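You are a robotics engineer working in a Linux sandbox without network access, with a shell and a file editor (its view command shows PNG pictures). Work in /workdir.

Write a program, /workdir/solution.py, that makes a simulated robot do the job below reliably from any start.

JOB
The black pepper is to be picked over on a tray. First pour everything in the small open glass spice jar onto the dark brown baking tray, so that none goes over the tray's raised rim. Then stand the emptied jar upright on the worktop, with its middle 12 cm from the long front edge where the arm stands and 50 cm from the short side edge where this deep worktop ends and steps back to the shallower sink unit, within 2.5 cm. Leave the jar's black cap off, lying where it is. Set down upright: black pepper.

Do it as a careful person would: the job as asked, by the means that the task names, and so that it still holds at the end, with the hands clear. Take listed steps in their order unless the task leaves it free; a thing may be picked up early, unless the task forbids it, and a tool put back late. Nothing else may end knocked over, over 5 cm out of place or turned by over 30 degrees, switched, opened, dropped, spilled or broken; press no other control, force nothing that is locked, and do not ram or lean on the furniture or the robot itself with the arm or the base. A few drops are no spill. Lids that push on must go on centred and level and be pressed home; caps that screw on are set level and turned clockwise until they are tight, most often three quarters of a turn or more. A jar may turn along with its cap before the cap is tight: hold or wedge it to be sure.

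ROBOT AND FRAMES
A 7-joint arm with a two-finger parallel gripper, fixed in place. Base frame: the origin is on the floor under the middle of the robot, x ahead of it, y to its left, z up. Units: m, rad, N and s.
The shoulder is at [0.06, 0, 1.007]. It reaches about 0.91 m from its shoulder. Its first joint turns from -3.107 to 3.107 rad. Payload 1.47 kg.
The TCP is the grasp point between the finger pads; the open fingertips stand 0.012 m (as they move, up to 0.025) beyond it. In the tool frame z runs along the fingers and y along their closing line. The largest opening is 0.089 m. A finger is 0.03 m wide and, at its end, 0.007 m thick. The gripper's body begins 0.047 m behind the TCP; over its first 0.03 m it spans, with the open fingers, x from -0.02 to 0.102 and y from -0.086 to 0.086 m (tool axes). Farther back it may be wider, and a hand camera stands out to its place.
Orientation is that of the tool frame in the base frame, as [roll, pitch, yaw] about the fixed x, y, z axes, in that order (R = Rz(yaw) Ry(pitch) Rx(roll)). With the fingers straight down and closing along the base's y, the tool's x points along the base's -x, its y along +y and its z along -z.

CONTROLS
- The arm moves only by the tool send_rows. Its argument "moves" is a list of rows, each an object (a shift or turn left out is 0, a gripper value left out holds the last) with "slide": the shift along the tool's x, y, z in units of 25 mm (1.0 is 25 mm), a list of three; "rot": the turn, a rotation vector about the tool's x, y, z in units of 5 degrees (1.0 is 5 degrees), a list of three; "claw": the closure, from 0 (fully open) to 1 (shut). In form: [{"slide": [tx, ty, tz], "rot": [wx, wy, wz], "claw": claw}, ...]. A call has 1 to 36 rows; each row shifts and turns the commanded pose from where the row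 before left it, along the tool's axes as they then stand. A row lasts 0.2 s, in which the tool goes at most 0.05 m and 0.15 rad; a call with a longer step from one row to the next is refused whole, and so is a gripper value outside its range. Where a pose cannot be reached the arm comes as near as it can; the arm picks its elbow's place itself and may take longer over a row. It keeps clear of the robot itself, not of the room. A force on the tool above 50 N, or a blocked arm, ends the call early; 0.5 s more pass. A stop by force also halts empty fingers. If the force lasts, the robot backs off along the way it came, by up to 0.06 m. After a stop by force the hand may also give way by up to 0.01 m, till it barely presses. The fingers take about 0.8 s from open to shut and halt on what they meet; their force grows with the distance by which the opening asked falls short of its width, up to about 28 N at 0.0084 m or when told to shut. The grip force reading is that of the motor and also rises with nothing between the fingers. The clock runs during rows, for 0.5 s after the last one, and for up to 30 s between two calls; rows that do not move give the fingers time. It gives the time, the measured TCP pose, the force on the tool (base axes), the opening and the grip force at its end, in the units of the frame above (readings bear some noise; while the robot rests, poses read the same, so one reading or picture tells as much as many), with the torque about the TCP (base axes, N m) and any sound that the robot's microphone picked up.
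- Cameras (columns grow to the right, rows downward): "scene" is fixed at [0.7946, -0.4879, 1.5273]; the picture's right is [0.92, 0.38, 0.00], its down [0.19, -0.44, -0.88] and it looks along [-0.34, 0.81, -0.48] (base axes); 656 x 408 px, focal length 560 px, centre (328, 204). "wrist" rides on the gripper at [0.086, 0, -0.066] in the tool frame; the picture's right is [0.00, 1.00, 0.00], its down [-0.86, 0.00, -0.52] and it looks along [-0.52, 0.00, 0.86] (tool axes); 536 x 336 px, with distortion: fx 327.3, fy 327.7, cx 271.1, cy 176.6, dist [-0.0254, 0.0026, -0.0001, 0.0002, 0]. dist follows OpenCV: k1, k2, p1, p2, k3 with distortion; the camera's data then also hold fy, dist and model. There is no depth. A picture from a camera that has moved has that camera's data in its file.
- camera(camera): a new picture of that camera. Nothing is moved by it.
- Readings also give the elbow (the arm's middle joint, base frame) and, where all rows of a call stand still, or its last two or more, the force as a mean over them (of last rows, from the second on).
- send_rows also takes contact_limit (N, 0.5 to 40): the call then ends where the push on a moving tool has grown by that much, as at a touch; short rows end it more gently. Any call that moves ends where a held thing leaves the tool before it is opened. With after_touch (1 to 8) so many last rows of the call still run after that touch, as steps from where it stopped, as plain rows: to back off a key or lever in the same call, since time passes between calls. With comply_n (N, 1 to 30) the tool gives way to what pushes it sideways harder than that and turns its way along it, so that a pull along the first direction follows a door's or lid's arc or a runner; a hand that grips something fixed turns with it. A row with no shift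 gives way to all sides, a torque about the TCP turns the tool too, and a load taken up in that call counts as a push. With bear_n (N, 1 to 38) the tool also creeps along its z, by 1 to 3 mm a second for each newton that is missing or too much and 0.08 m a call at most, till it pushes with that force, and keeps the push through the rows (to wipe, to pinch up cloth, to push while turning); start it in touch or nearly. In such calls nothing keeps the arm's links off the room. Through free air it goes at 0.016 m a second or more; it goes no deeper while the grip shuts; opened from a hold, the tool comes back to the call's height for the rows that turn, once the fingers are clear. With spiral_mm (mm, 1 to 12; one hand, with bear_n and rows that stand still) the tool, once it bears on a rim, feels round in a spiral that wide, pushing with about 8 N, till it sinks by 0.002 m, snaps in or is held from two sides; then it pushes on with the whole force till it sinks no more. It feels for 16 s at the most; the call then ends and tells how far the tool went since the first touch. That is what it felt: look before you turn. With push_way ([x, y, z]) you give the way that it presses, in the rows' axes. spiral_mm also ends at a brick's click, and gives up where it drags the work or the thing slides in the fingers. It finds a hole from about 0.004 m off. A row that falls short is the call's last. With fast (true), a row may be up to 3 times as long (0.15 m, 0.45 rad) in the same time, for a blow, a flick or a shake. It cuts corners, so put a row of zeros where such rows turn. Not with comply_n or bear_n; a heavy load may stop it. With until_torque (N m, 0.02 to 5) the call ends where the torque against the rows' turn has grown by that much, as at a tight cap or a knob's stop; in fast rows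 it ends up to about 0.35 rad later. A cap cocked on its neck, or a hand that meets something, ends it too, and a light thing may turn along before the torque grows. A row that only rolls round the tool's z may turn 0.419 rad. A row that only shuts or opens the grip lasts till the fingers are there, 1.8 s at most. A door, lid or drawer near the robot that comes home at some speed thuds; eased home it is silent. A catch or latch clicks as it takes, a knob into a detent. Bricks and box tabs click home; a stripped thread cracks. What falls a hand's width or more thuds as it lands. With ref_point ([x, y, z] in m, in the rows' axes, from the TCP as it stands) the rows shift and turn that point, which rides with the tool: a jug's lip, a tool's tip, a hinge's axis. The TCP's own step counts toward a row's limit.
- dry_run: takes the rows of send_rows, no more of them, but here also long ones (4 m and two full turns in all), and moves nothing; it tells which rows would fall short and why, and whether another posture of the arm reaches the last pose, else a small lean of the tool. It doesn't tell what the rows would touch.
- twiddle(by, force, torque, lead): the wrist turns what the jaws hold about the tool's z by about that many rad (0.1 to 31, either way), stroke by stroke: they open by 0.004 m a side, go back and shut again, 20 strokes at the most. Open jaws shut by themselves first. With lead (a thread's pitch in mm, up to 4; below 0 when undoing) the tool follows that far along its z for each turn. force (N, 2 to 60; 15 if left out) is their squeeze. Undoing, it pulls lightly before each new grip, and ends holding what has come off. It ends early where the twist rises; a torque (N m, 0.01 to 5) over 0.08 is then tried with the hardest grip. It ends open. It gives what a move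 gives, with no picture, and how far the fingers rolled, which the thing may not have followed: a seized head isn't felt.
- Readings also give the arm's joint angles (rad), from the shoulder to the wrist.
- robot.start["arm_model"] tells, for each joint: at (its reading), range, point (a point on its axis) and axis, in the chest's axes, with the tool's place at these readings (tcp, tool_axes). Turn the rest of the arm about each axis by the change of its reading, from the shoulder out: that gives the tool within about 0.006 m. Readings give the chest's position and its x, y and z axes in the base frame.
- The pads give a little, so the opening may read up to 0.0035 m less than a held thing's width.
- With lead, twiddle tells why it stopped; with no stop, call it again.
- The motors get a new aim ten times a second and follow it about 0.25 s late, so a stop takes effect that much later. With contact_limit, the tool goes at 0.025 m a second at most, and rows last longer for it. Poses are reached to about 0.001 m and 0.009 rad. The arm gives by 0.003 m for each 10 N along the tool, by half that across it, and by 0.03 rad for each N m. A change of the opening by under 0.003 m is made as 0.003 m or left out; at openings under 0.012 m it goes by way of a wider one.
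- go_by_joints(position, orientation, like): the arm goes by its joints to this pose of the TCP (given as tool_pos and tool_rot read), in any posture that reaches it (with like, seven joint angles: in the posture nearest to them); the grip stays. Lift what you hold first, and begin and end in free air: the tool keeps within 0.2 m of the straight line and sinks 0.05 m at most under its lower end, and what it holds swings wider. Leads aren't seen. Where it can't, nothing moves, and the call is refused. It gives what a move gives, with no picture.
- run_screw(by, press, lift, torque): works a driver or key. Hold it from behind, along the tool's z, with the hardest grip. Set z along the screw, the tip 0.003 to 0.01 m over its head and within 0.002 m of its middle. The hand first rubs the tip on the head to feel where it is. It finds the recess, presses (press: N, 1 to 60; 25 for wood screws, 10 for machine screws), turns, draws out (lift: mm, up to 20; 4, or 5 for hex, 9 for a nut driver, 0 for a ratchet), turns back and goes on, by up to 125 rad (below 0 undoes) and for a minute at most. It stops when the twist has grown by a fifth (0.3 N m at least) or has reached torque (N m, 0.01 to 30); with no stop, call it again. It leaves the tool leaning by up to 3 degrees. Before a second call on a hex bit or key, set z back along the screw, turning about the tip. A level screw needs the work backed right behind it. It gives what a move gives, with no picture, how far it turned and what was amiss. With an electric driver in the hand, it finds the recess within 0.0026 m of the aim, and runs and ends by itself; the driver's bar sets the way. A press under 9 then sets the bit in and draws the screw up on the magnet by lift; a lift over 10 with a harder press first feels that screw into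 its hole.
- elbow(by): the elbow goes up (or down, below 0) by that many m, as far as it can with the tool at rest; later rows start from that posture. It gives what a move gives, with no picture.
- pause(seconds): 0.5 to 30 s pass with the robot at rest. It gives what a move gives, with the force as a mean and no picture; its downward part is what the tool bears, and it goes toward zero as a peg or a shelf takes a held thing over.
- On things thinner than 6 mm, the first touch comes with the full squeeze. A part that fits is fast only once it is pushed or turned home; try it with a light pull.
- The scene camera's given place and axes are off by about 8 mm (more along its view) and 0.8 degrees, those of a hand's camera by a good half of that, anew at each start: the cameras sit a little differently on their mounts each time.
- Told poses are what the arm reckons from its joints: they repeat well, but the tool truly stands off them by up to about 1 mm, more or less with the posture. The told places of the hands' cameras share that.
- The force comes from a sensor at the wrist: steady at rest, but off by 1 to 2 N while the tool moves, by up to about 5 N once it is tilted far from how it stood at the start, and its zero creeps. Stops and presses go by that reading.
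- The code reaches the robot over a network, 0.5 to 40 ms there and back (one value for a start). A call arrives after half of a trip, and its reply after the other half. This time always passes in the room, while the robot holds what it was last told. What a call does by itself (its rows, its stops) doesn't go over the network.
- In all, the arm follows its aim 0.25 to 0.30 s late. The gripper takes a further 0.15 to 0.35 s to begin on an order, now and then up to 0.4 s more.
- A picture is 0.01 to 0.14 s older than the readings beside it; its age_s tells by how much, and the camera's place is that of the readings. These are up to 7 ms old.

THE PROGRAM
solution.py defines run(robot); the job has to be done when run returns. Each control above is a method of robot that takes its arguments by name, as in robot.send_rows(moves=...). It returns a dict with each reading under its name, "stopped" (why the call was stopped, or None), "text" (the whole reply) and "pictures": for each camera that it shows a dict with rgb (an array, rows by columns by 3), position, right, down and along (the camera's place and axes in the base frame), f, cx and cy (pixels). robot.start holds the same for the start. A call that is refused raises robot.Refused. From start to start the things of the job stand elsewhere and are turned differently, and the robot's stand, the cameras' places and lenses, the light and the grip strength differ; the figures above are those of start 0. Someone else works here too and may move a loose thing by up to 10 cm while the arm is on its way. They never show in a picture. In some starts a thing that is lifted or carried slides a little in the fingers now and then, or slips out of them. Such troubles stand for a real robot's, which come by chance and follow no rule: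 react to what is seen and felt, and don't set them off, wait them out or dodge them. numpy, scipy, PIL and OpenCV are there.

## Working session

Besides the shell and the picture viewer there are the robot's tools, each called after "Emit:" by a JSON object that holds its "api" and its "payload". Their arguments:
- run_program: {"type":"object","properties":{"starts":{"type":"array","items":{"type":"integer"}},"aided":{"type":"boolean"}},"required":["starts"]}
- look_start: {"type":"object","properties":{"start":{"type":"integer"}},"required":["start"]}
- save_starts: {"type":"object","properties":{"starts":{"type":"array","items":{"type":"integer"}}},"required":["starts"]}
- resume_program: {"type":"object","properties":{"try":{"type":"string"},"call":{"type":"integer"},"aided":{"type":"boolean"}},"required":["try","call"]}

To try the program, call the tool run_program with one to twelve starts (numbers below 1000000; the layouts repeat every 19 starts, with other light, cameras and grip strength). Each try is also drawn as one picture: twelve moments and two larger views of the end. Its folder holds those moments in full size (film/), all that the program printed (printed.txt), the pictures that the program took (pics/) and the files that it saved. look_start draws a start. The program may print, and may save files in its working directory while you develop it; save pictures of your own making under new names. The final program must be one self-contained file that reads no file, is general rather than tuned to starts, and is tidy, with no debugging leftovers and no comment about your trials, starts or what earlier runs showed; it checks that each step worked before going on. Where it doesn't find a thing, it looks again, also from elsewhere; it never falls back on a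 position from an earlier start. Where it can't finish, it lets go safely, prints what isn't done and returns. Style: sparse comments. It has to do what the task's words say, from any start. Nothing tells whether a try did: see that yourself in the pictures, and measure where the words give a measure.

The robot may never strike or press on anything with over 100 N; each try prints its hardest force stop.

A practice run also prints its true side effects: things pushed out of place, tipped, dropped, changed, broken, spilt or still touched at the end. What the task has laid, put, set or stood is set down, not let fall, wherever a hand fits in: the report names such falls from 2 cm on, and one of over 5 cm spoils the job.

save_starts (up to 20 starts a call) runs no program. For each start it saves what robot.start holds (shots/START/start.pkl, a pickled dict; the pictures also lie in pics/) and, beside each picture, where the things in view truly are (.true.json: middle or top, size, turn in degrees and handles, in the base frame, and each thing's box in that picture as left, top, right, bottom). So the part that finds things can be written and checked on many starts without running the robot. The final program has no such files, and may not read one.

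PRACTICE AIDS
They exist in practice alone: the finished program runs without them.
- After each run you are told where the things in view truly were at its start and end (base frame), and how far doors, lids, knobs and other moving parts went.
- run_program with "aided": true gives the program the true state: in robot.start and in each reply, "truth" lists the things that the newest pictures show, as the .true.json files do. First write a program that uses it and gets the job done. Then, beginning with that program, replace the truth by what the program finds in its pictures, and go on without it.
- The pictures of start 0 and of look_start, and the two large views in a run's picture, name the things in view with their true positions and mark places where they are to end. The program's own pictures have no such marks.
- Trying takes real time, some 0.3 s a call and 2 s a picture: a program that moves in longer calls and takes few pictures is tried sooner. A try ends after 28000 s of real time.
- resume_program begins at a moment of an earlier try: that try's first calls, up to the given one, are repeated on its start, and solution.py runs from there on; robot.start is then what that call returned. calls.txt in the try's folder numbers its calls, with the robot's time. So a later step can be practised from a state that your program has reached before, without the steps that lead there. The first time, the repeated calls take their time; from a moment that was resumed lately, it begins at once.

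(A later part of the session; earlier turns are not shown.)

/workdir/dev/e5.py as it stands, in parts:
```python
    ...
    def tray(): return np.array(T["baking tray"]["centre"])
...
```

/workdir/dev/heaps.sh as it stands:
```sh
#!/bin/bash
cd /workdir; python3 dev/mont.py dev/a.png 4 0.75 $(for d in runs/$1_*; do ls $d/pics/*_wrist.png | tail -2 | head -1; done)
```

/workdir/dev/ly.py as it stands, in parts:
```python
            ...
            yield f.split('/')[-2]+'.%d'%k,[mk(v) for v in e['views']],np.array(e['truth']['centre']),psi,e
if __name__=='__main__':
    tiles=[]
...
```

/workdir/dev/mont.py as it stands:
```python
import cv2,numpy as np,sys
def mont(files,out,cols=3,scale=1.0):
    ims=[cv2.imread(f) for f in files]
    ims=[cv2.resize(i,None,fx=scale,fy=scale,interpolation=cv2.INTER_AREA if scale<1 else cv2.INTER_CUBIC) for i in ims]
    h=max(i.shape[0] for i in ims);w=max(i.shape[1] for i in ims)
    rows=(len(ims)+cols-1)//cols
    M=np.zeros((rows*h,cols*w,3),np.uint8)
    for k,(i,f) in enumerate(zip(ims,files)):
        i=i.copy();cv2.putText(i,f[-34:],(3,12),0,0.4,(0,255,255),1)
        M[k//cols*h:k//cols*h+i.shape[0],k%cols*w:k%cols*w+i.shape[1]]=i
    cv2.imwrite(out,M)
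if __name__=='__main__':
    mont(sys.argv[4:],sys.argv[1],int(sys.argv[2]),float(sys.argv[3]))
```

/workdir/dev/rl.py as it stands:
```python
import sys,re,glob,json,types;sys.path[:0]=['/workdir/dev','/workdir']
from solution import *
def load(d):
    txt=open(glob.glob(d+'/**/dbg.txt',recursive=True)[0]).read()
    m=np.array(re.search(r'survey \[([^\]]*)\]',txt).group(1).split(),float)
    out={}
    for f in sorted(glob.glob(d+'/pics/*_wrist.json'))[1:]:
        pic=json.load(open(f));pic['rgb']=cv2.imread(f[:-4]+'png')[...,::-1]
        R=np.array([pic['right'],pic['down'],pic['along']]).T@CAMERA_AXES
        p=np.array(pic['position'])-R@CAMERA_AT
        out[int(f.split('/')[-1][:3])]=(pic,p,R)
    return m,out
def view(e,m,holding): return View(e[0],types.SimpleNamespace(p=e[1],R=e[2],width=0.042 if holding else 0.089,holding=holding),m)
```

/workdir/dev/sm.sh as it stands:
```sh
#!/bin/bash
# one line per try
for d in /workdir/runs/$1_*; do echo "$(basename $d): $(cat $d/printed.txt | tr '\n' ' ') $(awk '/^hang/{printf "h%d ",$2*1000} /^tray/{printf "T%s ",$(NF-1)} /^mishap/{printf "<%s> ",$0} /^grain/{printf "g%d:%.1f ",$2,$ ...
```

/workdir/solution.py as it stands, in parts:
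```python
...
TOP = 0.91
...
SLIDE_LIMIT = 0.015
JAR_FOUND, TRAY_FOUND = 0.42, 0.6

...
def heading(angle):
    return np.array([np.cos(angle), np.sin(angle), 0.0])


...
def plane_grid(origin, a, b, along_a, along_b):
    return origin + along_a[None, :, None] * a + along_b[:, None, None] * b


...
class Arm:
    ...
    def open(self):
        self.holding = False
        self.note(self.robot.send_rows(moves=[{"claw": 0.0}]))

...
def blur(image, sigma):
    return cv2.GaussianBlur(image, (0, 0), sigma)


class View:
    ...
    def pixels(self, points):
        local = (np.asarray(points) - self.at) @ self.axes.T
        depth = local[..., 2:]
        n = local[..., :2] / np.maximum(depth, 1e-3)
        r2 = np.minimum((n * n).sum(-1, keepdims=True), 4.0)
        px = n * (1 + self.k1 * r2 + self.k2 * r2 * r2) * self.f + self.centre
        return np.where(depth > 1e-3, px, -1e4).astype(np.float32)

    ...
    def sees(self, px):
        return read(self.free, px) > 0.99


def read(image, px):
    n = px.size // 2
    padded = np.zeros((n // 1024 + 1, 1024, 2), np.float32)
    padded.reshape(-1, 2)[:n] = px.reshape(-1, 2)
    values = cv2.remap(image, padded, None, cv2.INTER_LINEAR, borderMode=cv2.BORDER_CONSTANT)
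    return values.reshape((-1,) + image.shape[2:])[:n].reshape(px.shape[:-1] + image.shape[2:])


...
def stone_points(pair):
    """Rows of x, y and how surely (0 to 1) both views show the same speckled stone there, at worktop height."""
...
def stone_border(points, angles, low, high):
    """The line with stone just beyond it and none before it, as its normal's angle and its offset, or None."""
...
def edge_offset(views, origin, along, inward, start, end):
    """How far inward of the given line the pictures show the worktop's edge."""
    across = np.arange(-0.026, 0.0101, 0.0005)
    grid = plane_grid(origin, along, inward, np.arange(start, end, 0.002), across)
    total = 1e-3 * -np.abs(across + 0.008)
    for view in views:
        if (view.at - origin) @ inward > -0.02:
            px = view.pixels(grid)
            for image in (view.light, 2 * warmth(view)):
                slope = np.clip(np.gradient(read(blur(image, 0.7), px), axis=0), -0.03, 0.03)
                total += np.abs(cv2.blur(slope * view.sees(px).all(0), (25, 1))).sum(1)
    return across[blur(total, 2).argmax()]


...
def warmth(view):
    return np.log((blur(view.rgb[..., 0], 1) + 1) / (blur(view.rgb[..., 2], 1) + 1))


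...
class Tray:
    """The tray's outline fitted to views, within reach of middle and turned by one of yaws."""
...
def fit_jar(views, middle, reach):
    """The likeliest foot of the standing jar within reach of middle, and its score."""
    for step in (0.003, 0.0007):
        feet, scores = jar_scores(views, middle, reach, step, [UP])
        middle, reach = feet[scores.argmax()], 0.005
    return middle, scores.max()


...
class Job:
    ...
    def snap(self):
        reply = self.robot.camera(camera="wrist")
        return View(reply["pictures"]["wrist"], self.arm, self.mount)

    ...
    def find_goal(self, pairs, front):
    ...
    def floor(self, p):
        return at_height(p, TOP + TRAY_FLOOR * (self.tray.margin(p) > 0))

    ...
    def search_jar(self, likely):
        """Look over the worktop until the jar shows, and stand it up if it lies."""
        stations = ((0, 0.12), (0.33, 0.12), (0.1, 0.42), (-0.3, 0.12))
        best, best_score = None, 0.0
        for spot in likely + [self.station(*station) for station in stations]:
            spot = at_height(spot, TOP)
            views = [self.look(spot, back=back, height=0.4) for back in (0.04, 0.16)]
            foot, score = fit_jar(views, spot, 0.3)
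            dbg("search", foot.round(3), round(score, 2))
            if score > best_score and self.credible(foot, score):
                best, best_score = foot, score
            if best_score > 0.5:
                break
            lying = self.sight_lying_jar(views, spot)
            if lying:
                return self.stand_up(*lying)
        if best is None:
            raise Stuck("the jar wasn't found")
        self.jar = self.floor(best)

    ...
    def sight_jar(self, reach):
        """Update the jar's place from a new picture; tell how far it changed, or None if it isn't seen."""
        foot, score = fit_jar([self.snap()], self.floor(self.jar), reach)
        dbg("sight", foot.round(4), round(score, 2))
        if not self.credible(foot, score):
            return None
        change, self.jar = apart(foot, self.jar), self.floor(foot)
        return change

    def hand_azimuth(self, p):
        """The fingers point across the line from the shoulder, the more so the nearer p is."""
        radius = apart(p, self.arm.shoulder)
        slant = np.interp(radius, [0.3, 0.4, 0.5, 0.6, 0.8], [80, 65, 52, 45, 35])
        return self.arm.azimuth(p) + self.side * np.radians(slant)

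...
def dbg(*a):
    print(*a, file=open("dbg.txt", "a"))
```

View /workdir/dev/a.png

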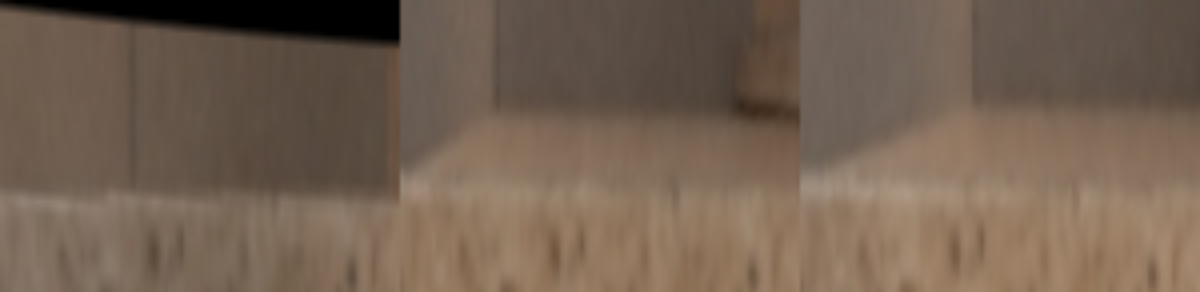

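```bash
cd /workdir; cat > dev/gall.py <<'E'
import sys;sys.path[:0]=['dev','.']
from rl import *
import solution as S, pickle
from multiprocessing import Pool
G={0:(.41,.184),1:(.11,.37),2:(.446,.22),3:(.37,-.11),4:(.361,-.233),5:(.29,-.304),6:(.339,.255),7:(.41,.326),8:(.446,.149),9:(.233,.361),10:(.34,.255),11:(.29,-.304),12:(.446,.291),13:(.37,-.11),14:(.233,.361),15:(.41,.255),16:(.446,.29),17:(.445,.219),18:(.446,.22)}
def one(d):
  try:
    s=int(d.split('start')[1].split('_')[0])
    m,P=load(d)
    ks=sorted(P)[:8]
    views=[view(P[k],m,False) for k in ks]
    pairs=[views[i:i+2] for i in range(0,8,2)]
    J=Job.__new__(Job)
    J.arm=types.SimpleNamespace(shoulder=np.array([0.06,0,TOP]),azimuth=lambda p:np.arctan2(p[1],p[0]-.06))
    front=stone_border(stone_points(pairs[0]),np.radians(np.arange(-80,111)),0.1,0.6)
    prof=[]
    def eo(views, origin, along, inward, start, end):
        across = np.arange(-0.026, 0.0101, 0.0005)
        grid = plane_grid(origin, along, inward, np.arange(start, end, 0.002), across)
        total = 1e-3 * -np.abs(across + 0.008)
        for view in views:
            if (view.at - origin) @ inward > -0.02:
                px = view.pixels(grid)
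                for image in (view.light, 2 * warmth(view)):
                    slope = np.clip(np.gradient(read(blur(image, 0.7), px), axis=0), -0.03, 0.03)
                    total += np.abs(cv2.blur(slope * view.sees(px).all(0), (25, 1))).sum(1)
        prof.append(blur(total,2).ravel())
        return 0
    S.edge_offset=eo
    J.find_goal(pairs,front)
    e=np.r_[G[s%19],TOP]-J.goal
    return d,prof,e@J.along,e@J.inward
  except Exception as ex: return d,None,repr(ex),None
if __name__=='__main__':
    ds=sorted(glob.glob('runs/01[23678]_*'))
    pickle.dump(Pool(4).map(one,ds),open('dev/gall.pk','wb'))
E
nproc; time python dev/gall.py; cat > dev/gall2.py <<'E'
import pickle,numpy as np
R=pickle.load(open('dev/gall.pk','rb'))
across = np.arange(-0.026, 0.0101, 0.0005)
def inner(t,f):
    pk=np.flatnonzero((t[1:-1]>=t[:-2])&(t[1:-1]>=t[2:])&(t[1:-1]>f*t.max()))+1
    return across[pk[-1] if len(pk) else t.argmax()]
print([r for r in R if r[1] is None])
R=[r for r in R if r[1] is not None]
for f in (0.999,.8,.7,.6,.5,.4):
    E=np.array([[inner(r[1][0],f)-r[2],inner(r[1][1],f)-r[3]] for r in R])*1000
    print(f,np.sort(E[:,0])[[0,1,2,-3,-2,-1]].round(1),np.sort(E[:,1])[[0,1,2,-3,-2,-1]].round(1))
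print(np.sort([r[2]*1000 for r in R]).round(1))
E
python dev/gall2.py
```

```text
2
[]
0.999 [-9.  -2.4 -2.   2.   3.6  5. ] [-1.6 -1.5 -1.5  1.9  2.   2. ]
0.8 [-9.  -2.4 -2.   3.4  3.6  5. ] [-1.6 -1.5 -1.5  1.9  2.   2. ]
0.7 [-2.4 -2.  -2.   3.4  3.6  5. ] [-1.6 -1.5 -1.5  1.9  2.   2. ]
0.6 [-2.4 -2.  -2.   3.4  3.6  5. ] [-1.6 -1.5 -1.5  1.9  2.   2. ]
0.5 [-2.4 -2.  -2.   3.4  3.6  5. ] [-1.6 -1.5 -1.5  1.9  2.   2. ]
0.4 [-2.4 -2.  -2.   3.4  3.6  5. ] [-1.6 -1.5 -1.5  1.9  2.   2. ]
[-13.  -12.5 -12.2 -12.  -12.  -12.  -11.9 -11.8 -11.5 -11.4 -11.4 -11.1
 -10.8 -10.7 -10.6 -10.2 -10.  -10.   -9.9  -9.5  -9.4  -9.4  -9.4  -9.2
  -9.2  -9.2  -9.1  -9.1  -8.9  -8.7  -8.4  -8.3  -8.2  -8.2  -8.   -8.
  -7.9  -7.5  -7.5  -7.1  -7.1  -7.   -7.   -6.6  -6.6  -6.5  -6.5  -6.2
  -6.2  -6.   -6.   -5.8  -5.2  -5.   -4.3  -4.3  -4.1  -3.   -2.5  -2.2]
real	0m19.284s
user	0m35.474s
sys	0m2.564s
```

```bash
cd /workdir; python - <<'E'
s=open('solution.py').read()
s=s.replace('''    """How far inward of the given line the pictures show the worktop's edge."""''','''    """How far inward of the given line the worktop ends: the innermost clear edge in the pictures."""''')
s=s.replace("total = 1e-3 * -np.abs(across + 0.008)","total = 1e-3 * (1 - np.abs(across + 0.008))")
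s=s.replace("""    return across[blur(total, 2).argmax()]
""","""    total = blur(total, 2)
    peaks = (total >= cv2.dilate(total, np.ones((3, 1)))) & (total > 0.6 * total.max())
    return across[peaks.ravel()][-1]
""")
open('solution.py','w').write(s)
E
python - <<'E'
import sys;sys.path[:0]=['/workdir']
from solution import *
print(edge_offset([],np.zeros(3),X,Y,0,1))
E
cat runs/018_start117/dbg.txt; ls runs/018_start117/pics | grep png | tr '\n' ' '
python - <<'E'
import glob,re,numpy as np
for d in sorted(glob.glob('/workdir/runs/01[1-8]_*')):
    try: t=open(d+'/dbg.txt').read()
    except: continue
    m=re.search(r'jar \[([^\]]*)\]',t)
    if not m: continue
    j=np.array(m.group(1).split(),float)[:2]
    pre=t.split('hang')[0]
    ss=[np.array(x.split(),float)[:2] for x in re.findall(r'sight \[([^\]]*)\]',pre)]
    if ss and max(np.hypot(*(s-j)) for s in ss)>0.008: print(d,j,ss)
E
```

```text
-0.007999999999999983
survey [ 0.0012  0.0002  0.0082 -0.0011  0.0024 -0.0032] goal [ 0.3725 -0.1087  0.91  ] tray [ 0.656 -0.114  0.91 ] 0.96 0.98 jar [ 0.415 -0.232  0.91 ] 0.62
sight [ 0.4129 -0.2348  0.91  ] 0.63
sight [ 0.4132 -0.2352  0.91  ] 0.58
sight [ 0.4125 -0.2336  0.91  ] 0.63
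hang 0.047 [ 0.412 -0.234  0.997] 0.042
hang 0.085 [0.458 0.05  0.997] 0.042
mishap the jar slid down in the fingers [0.458 0.05  0.997] 0.042
down [0.4574 0.0499 0.9973] 0.042
sight [0.3936 0.1481 0.91  ] 0.61
sight [0.4669 0.034  0.91  ] 0.47
search [0.464 0.04  0.91 ] 0.61
sight [0.463  0.0375 0.91  ] 0.55
sight [0.4626 0.035  0.91  ] 0.56
sight [0.4628 0.0368 0.91  ] 0.57
hang 0.047 [0.463 0.037 0.997] 0.0413
hang 0.047 [0.457 0.049 0.998] 0.0413
tray [ 0.652 -0.098  0.91 ] 0.99 0.61
hang 0.047 [ 0.51  -0.016  0.997] 0.0413
hang 0.051 [ 0.637 -0.179  0.997] 0.0413
over [ 0.664 -0.124  0.91 ] 0.88 0.16
hang 0.051 [ 0.638 -0.175  0.999] 0.0413
hang 0.053 [ 0.51  -0.019  0.998] 0.0413
hang 0.053 [0.457 0.05  0.999] 0.0413
grain 180 0.026631359 0.25973764
down [ 0.3721 -0.109   0.9684] 0.0413
sight [ 0.3741 -0.1075  0.91  ] 0.58
000_scene.png 000_wrist.png 002_wrist.png 004_wrist.png 007_wrist.png 009_wrist.png 011_wrist.png 013_wrist.png 016_wrist.png 018_wrist.png 020_wrist.png 025_wrist.png 027_wrist.png 029_wrist.png 034_wrist.png 037_wrist.png 044_wrist.png 047_wrist.png 051_wrist.png 053_wrist.png 057_wrist.png 059_wrist.png 061_wrist.png 066_wrist.png 068_wrist.png 071_wrist.png 073_wrist.png 082_wrist.png 084_wrist.png 087_wrist.png 094_wrist.png /workdir/runs/012_start60 [ 0.413 -0.23 ] [array([ 0.4132, -0.2304]), array([ 0.4128, -0.2299]), array([ 0.4144, -0.2297]), array([ 0.3696, -0.1104])]
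/workdir/runs/012_start62 [ 0.277 -0.47 ] [array([ 0.2757, -0.4701]), array([ 0.276 , -0.4698]), array([ 0.2762, -0.4694]), array([ 0.3722, -0.4206]), array([ 0.3718, -0.4201]), array([ 0.3727, -0.4206]), array([ 0.489 , -0.3271]), array([ 0.4888, -0.3252]), array([ 0.489 , -0.3273]), array([ 0.2943, -0.3004])]
/workdir/runs/012_start63 [0.414 0.217] [array([0.412 , 0.2182]), array([0.4118, 0.2171]), array([0.4141, 0.2173]), array([0.3406, 0.2519])]
/workdir/runs/012_start65 [0.458 0.011] [array([0.4589, 0.0129]), array([0.4578, 0.0139]), array([0.4573, 0.0111]), array([0.4455, 0.1521])]
/workdir/runs/012_start66 [0.247 0.318] [array([0.2493, 0.3181]), array([0.2498, 0.3191]), array([0.25  , 0.3191]), array([0.2501, 0.3173]), array([0.2513, 0.3183]), array([0.2515, 0.3183]), array([0.2367, 0.3587])]
/workdir/runs/012_start67 [0.411 0.367] [array([0.4099, 0.3687]), array([0.4097, 0.3683]), array([0.4092, 0.3685]), array([0.3416, 0.255 ])]
/workdir/runs/012_start68 [ 0.375 -0.37 ] [array([ 0.3736, -0.3711]), array([ 0.3725, -0.3708]), array([ 0.3748, -0.3713]), array([ 0.2866, -0.3081])]
/workdir/runs/012_start69 [0.381 0.262] [array([0.3779, 0.2659]), array([0.3812, 0.2676]), array([0.3819, 0.2676]), array([0.446 , 0.2907])]
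/workdir/runs/012_start70 [ 0.267 -0.438] [array([ 0.2675, -0.4367]), array([ 0.2673, -0.436 ]), array([ 0.2668, -0.4342]), array([ 0.3695, -0.1084])]
/workdir/runs/012_start71 [0.199 0.39 ] [array([0.1984, 0.3911]), array([0.1987, 0.3923]), array([0.1973, 0.3902]), array([0.2746, 0.3815]), array([0.2735, 0.3804]), array([0.2744, 0.3799]), array([0.238 , 0.3571])]
/workdir/runs/015_start14 [0.198 0.391] [array([0.1967, 0.39  ]), array([0.197, 0.391]), array([0.1965, 0.3882]), array([0.4358, 0.2989]), array([0.4375, 0.2985]), array([0.4347, 0.2978]), array([0.4368, 0.2975]), array([0.4385, 0.2964]), array([0.4357, 0.2959])]
/workdir/runs/015_start3 [ 0.414 -0.229] [array([ 0.4144, -0.2325]), array([ 0.414, -0.232]), array([ 0.4156, -0.2311]), array([0.4585, 0.0043]), array([0.4581, 0.0048]), array([0.4597, 0.0057]), array([0.4582, 0.0049]), array([0.4578, 0.0061]), array([0.4594, 0.0063])]
/workdir/runs/015_start5 [ 0.277 -0.47 ] [array([ 0.2748, -0.472 ]), array([ 0.2744, -0.4717]), array([ 0.276 , -0.4722]), array([ 0.4277, -0.3413]), array([ 0.4287, -0.3424]), array([ 0.428 , -0.3401]), array([ 0.428 , -0.3436]), array([ 0.429 , -0.3438]), array([ 0.4276, -0.3406])]
/workdir/runs/015_start9 [0.25  0.318] [array([0.248 , 0.3203]), array([0.2485, 0.3211]), array([0.2492, 0.3204]), array([0.4552, 0.2774]), array([0.455 , 0.2777]), array([0.4552, 0.2777]), array([0.4555, 0.2766]), array([0.4544, 0.2762]), array([0.4546, 0.2755])]
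/workdir/runs/018_start112 [0.418 0.209] [array([0.4171, 0.2176]), array([0.419 , 0.2165]), array([0.4162, 0.2144])]
```

```bash
cd /workdir; python3 dev/mont.py dev/a.png 3 1.0 runs/018_start117/pics/{034,037,044,047,051,053}_wrist.png
```

```text
(no output)
```

View /workdir/dev/a.png

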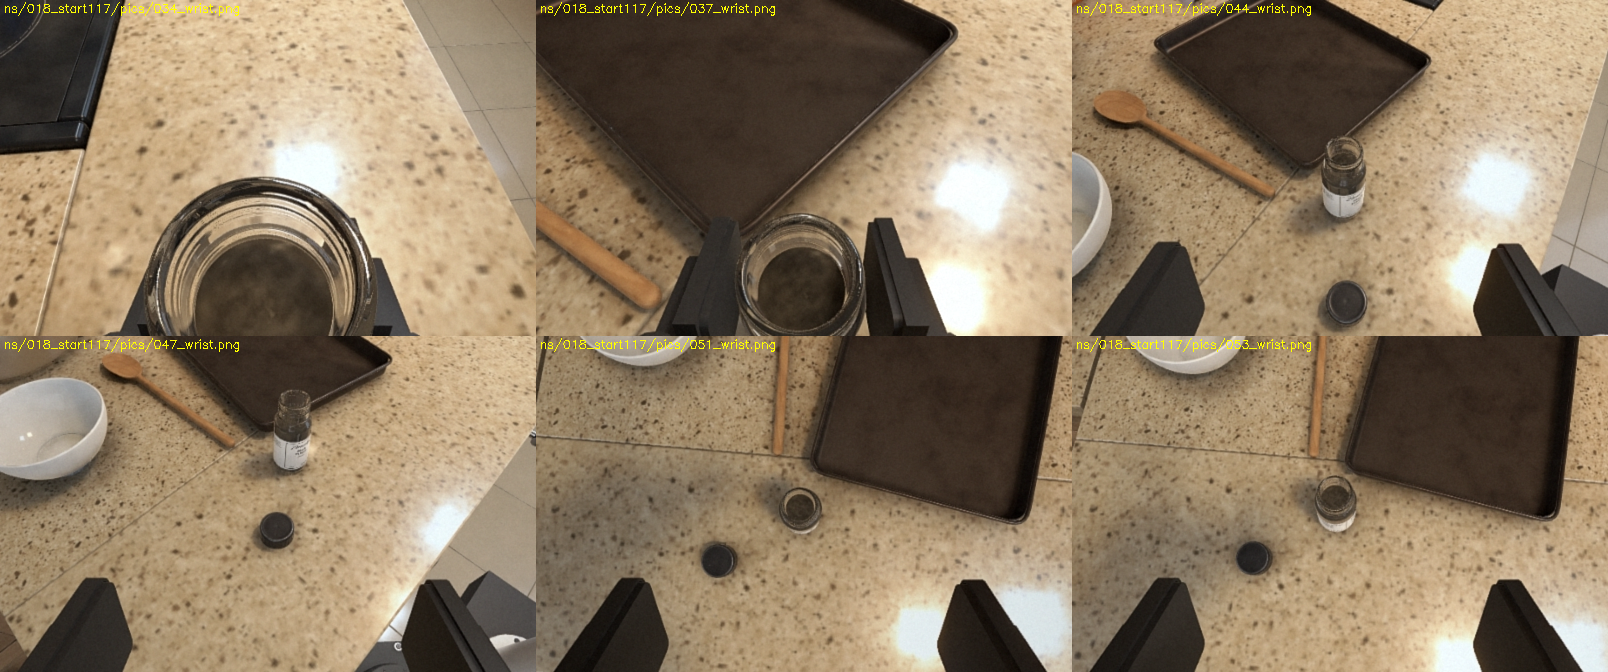

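```bash
cd /workdir; python - <<'E'
s=open('solution.py').read()
s=s.replace("JAR_FOUND, TRAY_FOUND = 0.42, 0.6","JAR_FOUND, JAR_SURE, TRAY_FOUND = 0.42, 0.5, 0.6")
s=s.replace("if best_score > 0.5:","if best_score > JAR_SURE:")
s=s.replace("""        foot, score = fit_jar([self.snap()], self.floor(self.jar), reach)
""","""        views = [self.snap()]
        foot, score = fit_jar(views, self.floor(self.jar), 0.02)
        if score < JAR_SURE:
            foot, score = fit_jar(views, self.floor(self.jar), reach)
""")
open('solution.py','w').write(s)
open('dev/sol_v6.py','w').write(s)
h='''

_survey, _sight, _refit = Job.survey, Job.sight_jar, Tray.refit
import copy, os
rng = np.random.default_rng(int.from_bytes(os.urandom(4), "little"))
MODE = rng.integers(0, 2)
def off():
    return rng.uniform(0.05, 0.10) * heading(rng.uniform(0, 6.28))
def survey(self):
    _survey(self)
    self.n = 0
    d = off()
    self.tray.centre = self.tray.centre + d
    self.tray.yaw += rng.uniform(-0.25, 0.25)
    dbg("FAKE tray", d.round(3), MODE)
    if MODE == 0:
        d = off()
        self.jar = self.jar + d
        dbg("FAKE jar0", d.round(3))
def sight(self, reach):
    c = _sight(self, reach)
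    self.n += 1
    if MODE == 1 and self.n == 1:
        d = off()
        if d @ heading(self.hand_azimuth(self.jar)) > 0.02:
            d = -d
        self.jar = self.jar + d
        dbg("FAKE jar1", d.round(3))
    return c
Job.survey, Job.sight_jar = survey, sight
'''
open('dev/harness_move.py','w').write(s+h)
open('solution.py','w').write(s+h)
E
python -c "import solution"
```

```text
(no output)
```

Emit:
{"api": "run_program", "payload": {"starts": [123,124,125,126,127,128,129,130,131,132,136,137], "aided": true}}

```text
start 123: the program ran to its end; ended at 94 s after 60 calls; force stops 0; side effects: none; picture: runs/019_start123/film.png
truly, at the start (base frame, m): black pepper jar middle [0.249, 0.318, 0.96], turned 3.0 degrees; baking tray middle [0.478, 0.488, 0.922], turned -129.0 degrees
truly, at the end (base frame, m): black pepper jar middle [0.238, 0.356, 0.96], turned -5.0 degrees; baking tray middle [0.478, 0.488, 0.922], turned -129.0 degrees; lid middle [0.085, 0.552, 0.919], turned -45.0 degrees; top pan unit pan drawer middle [0.268, 0.496, 0.784], slid to 0.0 (shut 0.0, open 0.475)
truly, parts that move: top pan unit pan drawer slides from 0 (shut) to 475 (open) mm: 0 at the start, 0 to 0 on the way, 0 at the end; middle pan unit pan drawer slides from 0 (shut) to 475 (open) mm: 0 at the start, 0 to 0 on the way, 0 at the end

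start 124: the program ran to its end; ended at 93 s after 60 calls; force stops 0; side effects: none; picture: runs/019_start124/film.png
truly, at the start (base frame, m): black pepper jar middle [0.411, 0.367, 0.96], turned -6.0 degrees; baking tray middle [0.584, 0.488, 0.922], turned -45.0 degrees; lid middle [0.191, 0.446, 0.919], turned -45.0 degrees
truly, at the end (base frame, m): black pepper jar middle [0.341, 0.256, 0.96], turned 5.0 degrees; baking tray middle [0.584, 0.488, 0.922], turned -45.0 degrees; lid middle [0.191, 0.446, 0.919], turned -45.0 degrees

start 125: the program ran to its end; ended at 89 s after 58 calls; force stops 0; side effects: none; picture: runs/019_start125/film.png
truly, at the start (base frame, m): black pepper jar middle [0.374, -0.368, 0.96], turned 156.0 degrees; baking tray middle [0.523, -0.549, 0.922], turned -135.0 degrees; front ledge top [-0.184, -0.806, 0.91], turned -135.0 degrees; lid middle [0.481, -0.155, 0.919], turned -135.0 degrees
truly, at the end (base frame, m): black pepper jar middle [0.287, -0.306, 0.96], turned 138.0 degrees; baking tray middle [0.523, -0.549, 0.922], turned -135.0 degrees; front ledge top [-0.184, -0.806, 0.91], turned -135.0 degrees; lid middle [0.481, -0.155, 0.919], turned -135.0 degrees; wooden spoon middle [0.644, -0.389, 0.918], turned -43.0 degrees

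start 126: the program ran to its end; ended at 92 s after 59 calls; force stops 0; side effects: none; picture: runs/019_start126/film.png
truly, at the start (base frame, m): black pepper jar middle [0.379, 0.263, 0.96], turned -144.0 degrees; baking tray middle [0.693, 0.449, 0.922], turned -37.0 degrees; lid middle [0.297, 0.481, 0.919], turned -45.0 degrees
truly, at the end (base frame, m): black pepper jar middle [0.445, 0.289, 0.96], turned -157.0 degrees; baking tray middle [0.693, 0.449, 0.922], turned -37.0 degrees; lid middle [0.297, 0.481, 0.919], turned -45.0 degrees
truly, parts that move: top pan unit pan drawer slides from 0 (shut) to 475 (open) mm: 0 at the start, 0 to 0 on the way, 0 at the end

start 127: the program ran to its end; ended at 95 s after 59 calls; force stops 0; side effects: none; picture: runs/019_start127/film.png
truly, at the start (base frame, m): black pepper jar middle [0.267, -0.437, 0.96], turned 90.0 degrees; baking tray middle [0.676, -0.184, 0.922], turned -69.0 degrees; lid middle [0.4, 0.13, 0.919], turned -90.0 degrees
truly, at the end (base frame, m): black pepper jar middle [0.37, -0.105, 0.96], turned 115.0 degrees; baking tray middle [0.676, -0.184, 0.922], turned -69.0 degrees; lid middle [0.4, 0.13, 0.919], turned -90.0 degrees; top pan unit pan drawer middle [0.491, -0.039, 0.784], slid to 0.0 (shut 0.0, open 0.475); wooden spoon middle [0.68, 0.08, 0.918], turned 2.0 degrees; cereal bowl middle [0.68, 0.24, 0.944], turned -90.0 degrees
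truly, parts that move: top pan unit pan drawer slides from 0 (shut) to 475 (open) mm: 0 at the start, 0 to 0 on the way, 0 at the end; middle pan unit pan drawer slides from 0 (shut) to 475 (open) mm: 0 at the start, 0 to 0 on the way, 0 at the end

start 128: the program ran to its end; ended at 122 s after 84 calls; force stops 0; side effects: none; picture: runs/019_start128/film.png
truly, at the start (base frame, m): black pepper jar middle [0.198, 0.389, 0.96], turned -10.0 degrees; baking tray middle [0.547, 0.504, 0.922], turned -49.0 degrees; lid middle [0.085, 0.552, 0.919], turned -45.0 degrees
truly, at the end (base frame, m): black pepper jar middle [0.231, 0.362, 0.96], turned -5.0 degrees; baking tray middle [0.547, 0.504, 0.922], turned -49.0 degrees; lid middle [0.085, 0.552, 0.919], turned -45.0 degrees; top pan unit pan drawer middle [0.268, 0.496, 0.784], slid to 0.0 (shut 0.0, open 0.475)
truly, parts that move: top pan unit pan drawer slides from 0 (shut) to 475 (open) mm: 0 at the start, 0 to 0 on the way, 0 at the end; middle pan unit pan drawer slides from 0 (shut) to 475 (open) mm: 0 at the start, 0 to 0 on the way, 0 at the end

start 129: the program ran to its end; ended at 90 s after 60 calls; force stops 0; side effects: none; picture: runs/019_start129/film.png
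truly, at the start (base frame, m): black pepper jar middle [0.396, 0.2, 0.96], turned -68.0 degrees; baking tray middle [0.661, 0.393, 0.922], turned -136.0 degrees; front ledge top [0.912, -0.219, 0.91], turned -45.0 degrees; lid middle [0.261, 0.446, 0.919], turned -45.0 degrees
truly, at the end (base frame, m): black pepper jar middle [0.412, 0.253, 0.96], turned -68.0 degrees; baking tray middle [0.661, 0.393, 0.922], turned -136.0 degrees; front ledge top [0.912, -0.219, 0.91], turned -45.0 degrees; lid middle [0.261, 0.446, 0.919], turned -45.0 degrees; top pan unit pan drawer middle [0.445, 0.39, 0.784], slid to 0.0 (shut 0.0, open 0.475)
truly, parts that move: top pan unit pan drawer slides from 0 (shut) to 475 (open) mm: 0 at the start, 0 to 0 on the way, 0 at the end; oven mode dial turns from 0 (shut) to 270 (open) degrees: 0 at the start, 0 to 0 on the way, 0 at the end; middle pan unit pan drawer slides from 0 (shut) to 475 (open) mm: 0 at the start, 0 to 0 on the way, 0 at the end

start 130: the program ran to its end; ended at 90 s after 59 calls; force stops 0; side effects: none; picture: runs/019_start130/film.png
truly, at the start (base frame, m): black pepper jar middle [0.665, 0.156, 0.96], turned 144.0 degrees; baking tray middle [0.69, 0.524, 0.922], turned -45.0 degrees; front ledge top [0.948, -0.183, 0.91], turned -45.0 degrees
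truly, at the end (base frame, m): black pepper jar middle [0.446, 0.283, 0.96], turned 167.0 degrees; baking tray middle [0.69, 0.524, 0.922], turned -45.0 degrees; front ledge top [0.948, -0.183, 0.91], turned -45.0 degrees; lid middle [0.297, 0.481, 0.919], turned -45.0 degrees; top pan unit pan drawer middle [0.48, 0.426, 0.784], slid to 0.0 (shut 0.0, open 0.475)
truly, parts that move: oven mode dial turns from 0 (shut) to 270 (open) degrees: 0 at the start, 0 to 0 on the way, 0 at the end; top pan unit pan drawer slides from 0 (shut) to 475 (open) mm: 0 at the start, 0 to 0 on the way, 0 at the end

start 131: the program ran to its end; ended at 91 s after 59 calls; force stops 0; side effects: none; picture: runs/019_start131/film.png
truly, at the start (base frame, m): black pepper jar middle [0.416, 0.212, 0.96], turned -2.0 degrees; baking tray middle [0.766, 0.355, 0.922], turned 136.0 degrees; lid middle [0.297, 0.41, 0.919], turned -45.0 degrees
truly, at the end (base frame, m): black pepper jar middle [0.448, 0.219, 0.96], turned -16.0 degrees; baking tray middle [0.766, 0.355, 0.922], turned 136.0 degrees; lid middle [0.297, 0.41, 0.919], turned -45.0 degrees; top pan unit pan drawer middle [0.48, 0.355, 0.784], slid to 0.0 (shut 0.0, open 0.475)
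truly, parts that move: top pan unit pan drawer slides from 0 (shut) to 475 (open) mm: 0 at the start, 0 to 0 on the way, 0 at the end; middle pan unit pan drawer slides from 0 (shut) to 475 (open) mm: 0 at the start, 0 to 0 on the way, 0 at the end

start 132: the program ran to its end; ended at 88 s after 58 calls; force stops 0; side effects: none; picture: runs/019_start132/film.png
truly, at the start (base frame, m): black pepper jar middle [0.546, 0.043, 0.96], turned 35.0 degrees; baking tray middle [0.709, 0.414, 0.922], turned -136.0 degrees; front ledge top [0.948, -0.254, 0.91], turned -45.0 degrees; lid middle [0.297, 0.41, 0.919], turned -45.0 degrees
truly, at the end (base frame, m): black pepper jar middle [0.447, 0.221, 0.96], turned 65.0 degrees; baking tray middle [0.709, 0.414, 0.922], turned -136.0 degrees; front ledge top [0.948, -0.254, 0.91], turned -45.0 degrees; lid middle [0.297, 0.41, 0.919], turned -45.0 degrees
truly, parts that move: oven mode dial turns from 0 (shut) to 270 (open) degrees: 0 at the start, 0 to 0 on the way, 0 at the end; top pan unit pan drawer slides from 0 (shut) to 475 (open) mm: 0 at the start, 0 to 0 on the way, 0 at the end

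start 136: the program ran to its end; ended at 99 s after 59 calls; force stops 0; side effects: none; picture: runs/019_start136/film.png
truly, at the start (base frame, m): black pepper jar middle [0.413, -0.23, 0.96], turned -135.0 degrees; baking tray middle [0.655, -0.117, 0.922], turned -100.0 degrees; lid middle [0.4, 0.13, 0.919], turned -90.0 degrees
truly, at the end (base frame, m): black pepper jar middle [0.369, -0.112, 0.96], turned -136.0 degrees; baking tray middle [0.655, -0.117, 0.922], turned -100.0 degrees; front ledge top [0.39, -0.8, 0.91], turned -90.0 degrees; lid middle [0.4, 0.13, 0.919], turned -90.0 degrees; top pan unit pan drawer middle [0.491, -0.039, 0.784], slid to 0.0 (shut 0.0, open 0.475); wooden spoon middle [0.68, 0.08, 0.918], turned 2.0 degrees; cereal bowl middle [0.68, 0.24, 0.944], turned -90.0 degrees
truly, parts that move: top pan unit pan drawer slides from 0 (shut) to 475 (open) mm: 0 at the start, 0 to 0 on the way, 0 at the end; oven mode dial turns from 0 (shut) to 270 (open) degrees: 0 at the start, 0 to 0 on the way, 0 at the end; middle pan unit pan drawer slides from 0 (shut) to 475 (open) mm: 0 at the start, 0 to 0 on the way, 0 at the end

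start 137: the program ran to its end; ended at 98 s after 67 calls; force stops 0; side effects: none; picture: runs/019_start137/film.png
truly, at the start (base frame, m): black pepper jar middle [0.303, -0.325, 0.96], turned -146.0 degrees; baking tray middle [0.594, -0.478, 0.922], turned -135.0 degrees; front ledge top [-0.113, -0.735, 0.91], turned -135.0 degrees
truly, at the end (base frame, m): black pepper jar middle [0.36, -0.235, 0.96], turned -134.0 degrees; baking tray middle [0.594, -0.478, 0.922], turned -135.0 degrees; top pan unit pan drawer middle [0.496, -0.268, 0.784], slid to 0.0 (shut 0.0, open 0.475)
truly, parts that move: top pan unit pan drawer slides from 0 (shut) to 475 (open) mm: 0 at the start, 0 to 0 on the way, 0 at the end; oven mode dial turns from 0 (shut) to 270 (open) degrees: 0 at the start, 0 to 0 on the way, 0 at the end; middle pan unit pan drawer slides from 0 (shut) to 475 (open) mm: 0 at the start, 0 to 0 on the way, 0 at the end
```

```bash
cd /workdir; cp dev/sol_v6.py solution.py; dev/sm.sh 019; grep -H FAKE runs/019_*/dbg.txt | sed 's/runs\/019_start//;s/\/dbg.txt//' | paste - - ; dev/heaps.sh 019; cat runs/019_start128/dbg.txt
```

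```text
019_start123:  s0.6 s0.61 s0.64 s0.65 h51 h51 T0.96 h49 T0.97 h49 h53 o h53 h51 h51 g180:10.0 s0.64 
019_start124:  s0.58 s0.55 s0.57 s0.56 h57 h53 T0.97 h55 T0.98 h55 h57 o h57 h55 h55 g180:7.5 s0.65 
019_start125:  s0.57 s0.61 s0.63 s0.64 h53 h53 T0.88 h53 T0.97 h53 h51 o h51 h53 h53 g180:7.9 s0.65 
019_start126:  s0.59 s0.66 s0.59 s0.59 s0.59 h49 h51 T0.98 h49 T0.99 h47 h49 o h49 h51 h49 g180:8.8 s0.59 
019_start127:  s0.66 s0.68 s0.61 s0.61 h47 h49 h47 T0.99 h47 T0.97 h47 h47 o h47 h49 h49 g180:7.2 s0.58 
019_start128:  s0.57 s0.6 s0.6 s0.6 s0.63 h51 h91 <mishap the jar slid down in the fingers [0.451 0.2   0.998] 0.042> s0.62 s0.61 s0.66 h53 h55 T0.97 h53 T0.97 h53 h65 o h63 h63 h65 g180:7.7 s0.63 
019_start129:  s0.64 s0.62 s0.63 s0.63 s0.6 h53 h53 T0.92 h51 T0.9 h53 h51 o h51 h51 h53 g180:8.1 s0.62 
019_start130:  s0.6 s0.6 s0.6 s0.59 s0.62 h49 h49 T0.95 h49 T0.96 h49 h51 o h51 h53 h51 g180:5.7 s0.58 
019_start131:  s0.62 s0.58 s0.61 s0.6 s0.58 h45 h47 T0.91 h45 T0.96 h47 h47 o h47 h51 h51 g180:8.3 s0.6 
019_start132:  s0.58 s0.59 s0.58 s0.6 h51 h53 T0.85 h51 T0.92 h53 h53 o h51 h53 h51 g180:7.6 s0.59 
019_start136:  s0.64 s0.61 s0.66 s0.58 s0.69 h49 h49 T0.98 h49 T0.97 h49 h47 o h49 h49 h49 g180:6.7 s0.58 
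019_start137:  s0.6 s0.43 s0.61 s0.61 s0.64 h53 h53 T0.96 h53 T0.97 h53 h53 o h53 h53 h53 g180:7.2 s0.63 
123:FAKE tray [ 0.076 -0.058  0.   ] 0	123:FAKE jar0 [0.017 0.057 0.   ]
124:FAKE tray [-0.015 -0.068  0.   ] 0	124:FAKE jar0 [-0.052  0.018  0.   ]
125:FAKE tray [0.013 0.073 0.   ] 0	125:FAKE jar0 [0.061 0.035 0.   ]
126:FAKE tray [-0.043  0.027  0.   ] 1	126:FAKE jar1 [0.091 0.001 0.   ]
127:FAKE tray [-0.08  -0.021  0.   ] 0	127:FAKE jar0 [0.081 0.029 0.   ]
128:FAKE tray [-0.016 -0.074  0.   ] 1	128:FAKE jar1 [ 0.057 -0.011  0.   ]
129:FAKE tray [ 0.03  -0.057  0.   ] 1	129:FAKE jar1 [-0.026 -0.047 -0.   ]
130:FAKE tray [ 0.026 -0.092  0.   ] 1	130:FAKE jar1 [-0.045  0.022  0.   ]
131:FAKE tray [0.046 0.038 0.   ] 1	131:FAKE jar1 [ 0.095 -0.02  -0.   ]
132:FAKE tray [0.054 0.04  0.   ] 0	132:FAKE jar0 [-0.042 -0.058  0.   ]
136:FAKE tray [ 0.07  -0.045  0.   ] 1	136:FAKE jar1 [0.074 0.06  0.   ]
137:FAKE tray [ 0.049 -0.019  0.   ] 1	137:FAKE jar1 [-0.09   0.036  0.   ]
survey [-0.0022 -0.0012 -0.0014  0.0011 -0.0053 -0.0014] goal [0.2335 0.3591 0.91  ] tray [0.543 0.506 0.91 ] 0.95 0.97 jar [0.198 0.388 0.91 ] 0.58
FAKE tray [-0.016 -0.074  0.   ] 1
sight [0.1972 0.389  0.91  ] 0.57
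FAKE jar1 [ 0.057 -0.011  0.   ]
sight [0.1977 0.3892 0.91  ] 0.6
sight [0.1979 0.3885 0.91  ] 0.6
sight [0.1981 0.3894 0.91  ] 0.6
sight [0.1983 0.3894 0.91  ] 0.63
hang 0.051 [0.199 0.39  0.997] 0.0424
hang 0.091 [0.451 0.2   0.998] 0.042
mishap the jar slid down in the fingers [0.451 0.2   0.998] 0.042
down [0.4501 0.2006 0.9984] 0.042
sight [0.445  0.2082 0.91  ] 0.62
sight [0.4466 0.2084 0.91  ] 0.61
sight [0.4452 0.2084 0.91  ] 0.66
hang 0.053 [0.445 0.209 0.997] 0.0416
hang 0.055 [0.452 0.2   1.   ] 0.0412
tray [0.552 0.489 0.91 ] 0.97 0.48
hang 0.053 [0.458 0.243 1.004] 0.0412
tray [0.548 0.494 0.91 ] 0.97 0.64
hang 0.053 [0.471 0.325 1.004] 0.0412
hang 0.065 [0.507 0.534 1.003] 0.0412
over [0.546 0.509 0.91 ] 0.88 0.19
hang 0.063 [0.514 0.526 1.013] 0.0412
hang 0.063 [0.474 0.327 1.012] 0.0412
hang 0.065 [0.457 0.243 1.013] 0.0412
grain 180 0.02780236 0.214773
down [0.2342 0.359  0.9734] 0.0412
sight [0.2314 0.3636 0.91  ] 0.63
```

View /workdir/dev/a.png

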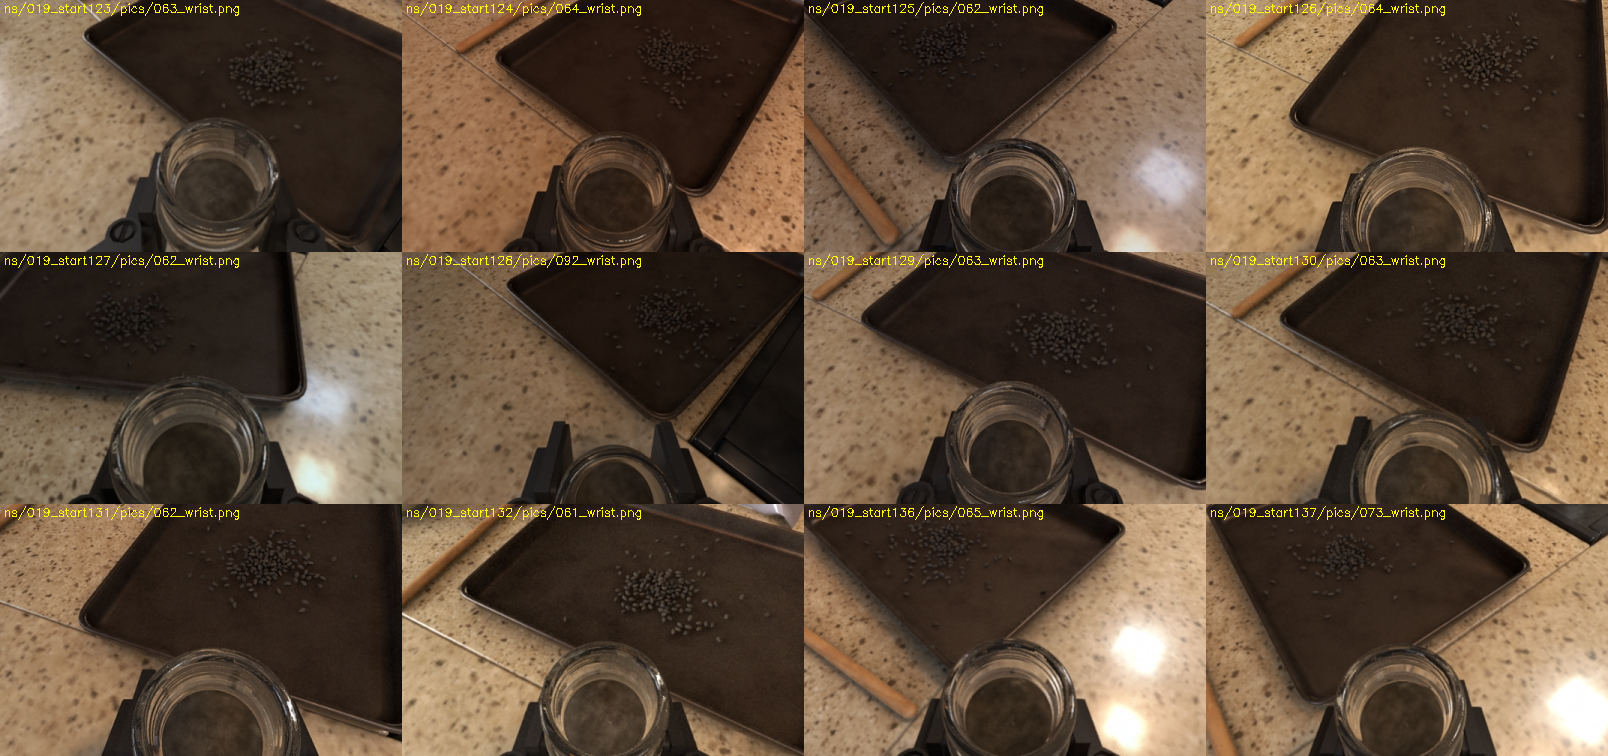

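```bash
cd /workdir; ls runs/018_start112/film runs/018_start112; python - <<'E'
import cv2,glob
for f in sorted(glob.glob('/workdir/runs/018_start112/film/*')): print(f,cv2.imread(f).shape if f.endswith(('png','jpg')) else '')
E
```

```text
runs/018_start112:
calls.txt
dbg.txt
film
film.png
pics
printed.txt
solution.py

runs/018_start112/film:
00_0s.png
01_6s.png
02_18s.png
03_23s.png
04_29s.png
05_35s.png
06_53s.png
07_58s.png
08_68s.png
09_73s.png
10_87s.png
11_87s.png
/workdir/runs/018_start112/film/00_0s.png (400, 640, 3)
/workdir/runs/018_start112/film/01_6s.png (400, 640, 3)
/workdir/runs/018_start112/film/02_18s.png (400, 640, 3)
/workdir/runs/018_start112/film/03_23s.png (400, 640, 3)
/workdir/runs/018_start112/film/04_29s.png (400, 640, 3)
/workdir/runs/018_start112/film/05_35s.png (400, 640, 3)
/workdir/runs/018_start112/film/06_53s.png (400, 640, 3)
/workdir/runs/018_start112/film/07_58s.png (400, 640, 3)
/workdir/runs/018_start112/film/08_68s.png (400, 640, 3)
/workdir/runs/018_start112/film/09_73s.png (400, 640, 3)
/workdir/runs/018_start112/film/10_87s.png (400, 640, 3)
/workdir/runs/018_start112/film/11_87s.png (400, 640, 3)
```

View /workdir/runs/018_start112/film.png

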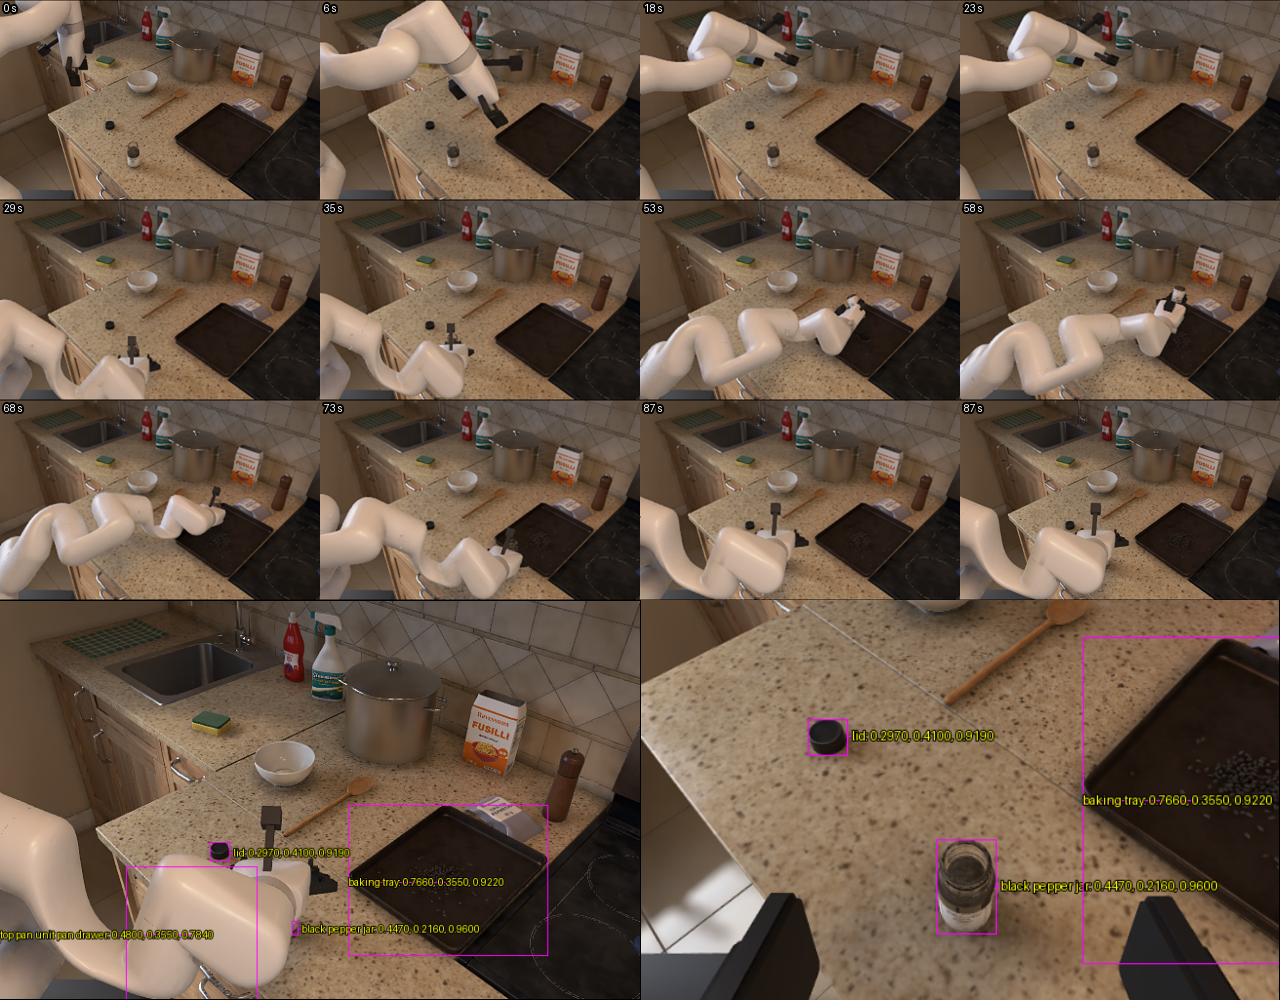

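```bash
cd /workdir; cat > dev/spill.py <<'E'
import cv2,glob,sys,numpy as np
out=[]
for d in sorted(glob.glob('/workdir/runs/%s_*'%sys.argv[1])):
    f=sorted(glob.glob(d+'/film/*.png'))
    a,b=[cv2.imread(x).astype(np.float32) for x in (f[0],f[-1])]
    D=np.log(b.mean(2)+8)-np.log(a.mean(2)+8)
    D=cv2.GaussianBlur(D,(0,0),.6)-cv2.medianBlur(D,5)
    im=np.clip(b*1.3,0,255)
    im[D<-.09]=(0,0,255); im[D>.09]=(0,255,0)
    cv2.putText(im,d[-3:],(5,20),0,.7,(0,255,255),2)
    out.append(im.astype(np.uint8))
while len(out)%3: out.append(out[0]*0)
cv2.imwrite('/workdir/dev/a.png',np.vstack([np.hstack(out[i:i+3]) for i in range(0,len(out),3)]))
E
python dev/spill.py 018
```

```text
(no output)
```

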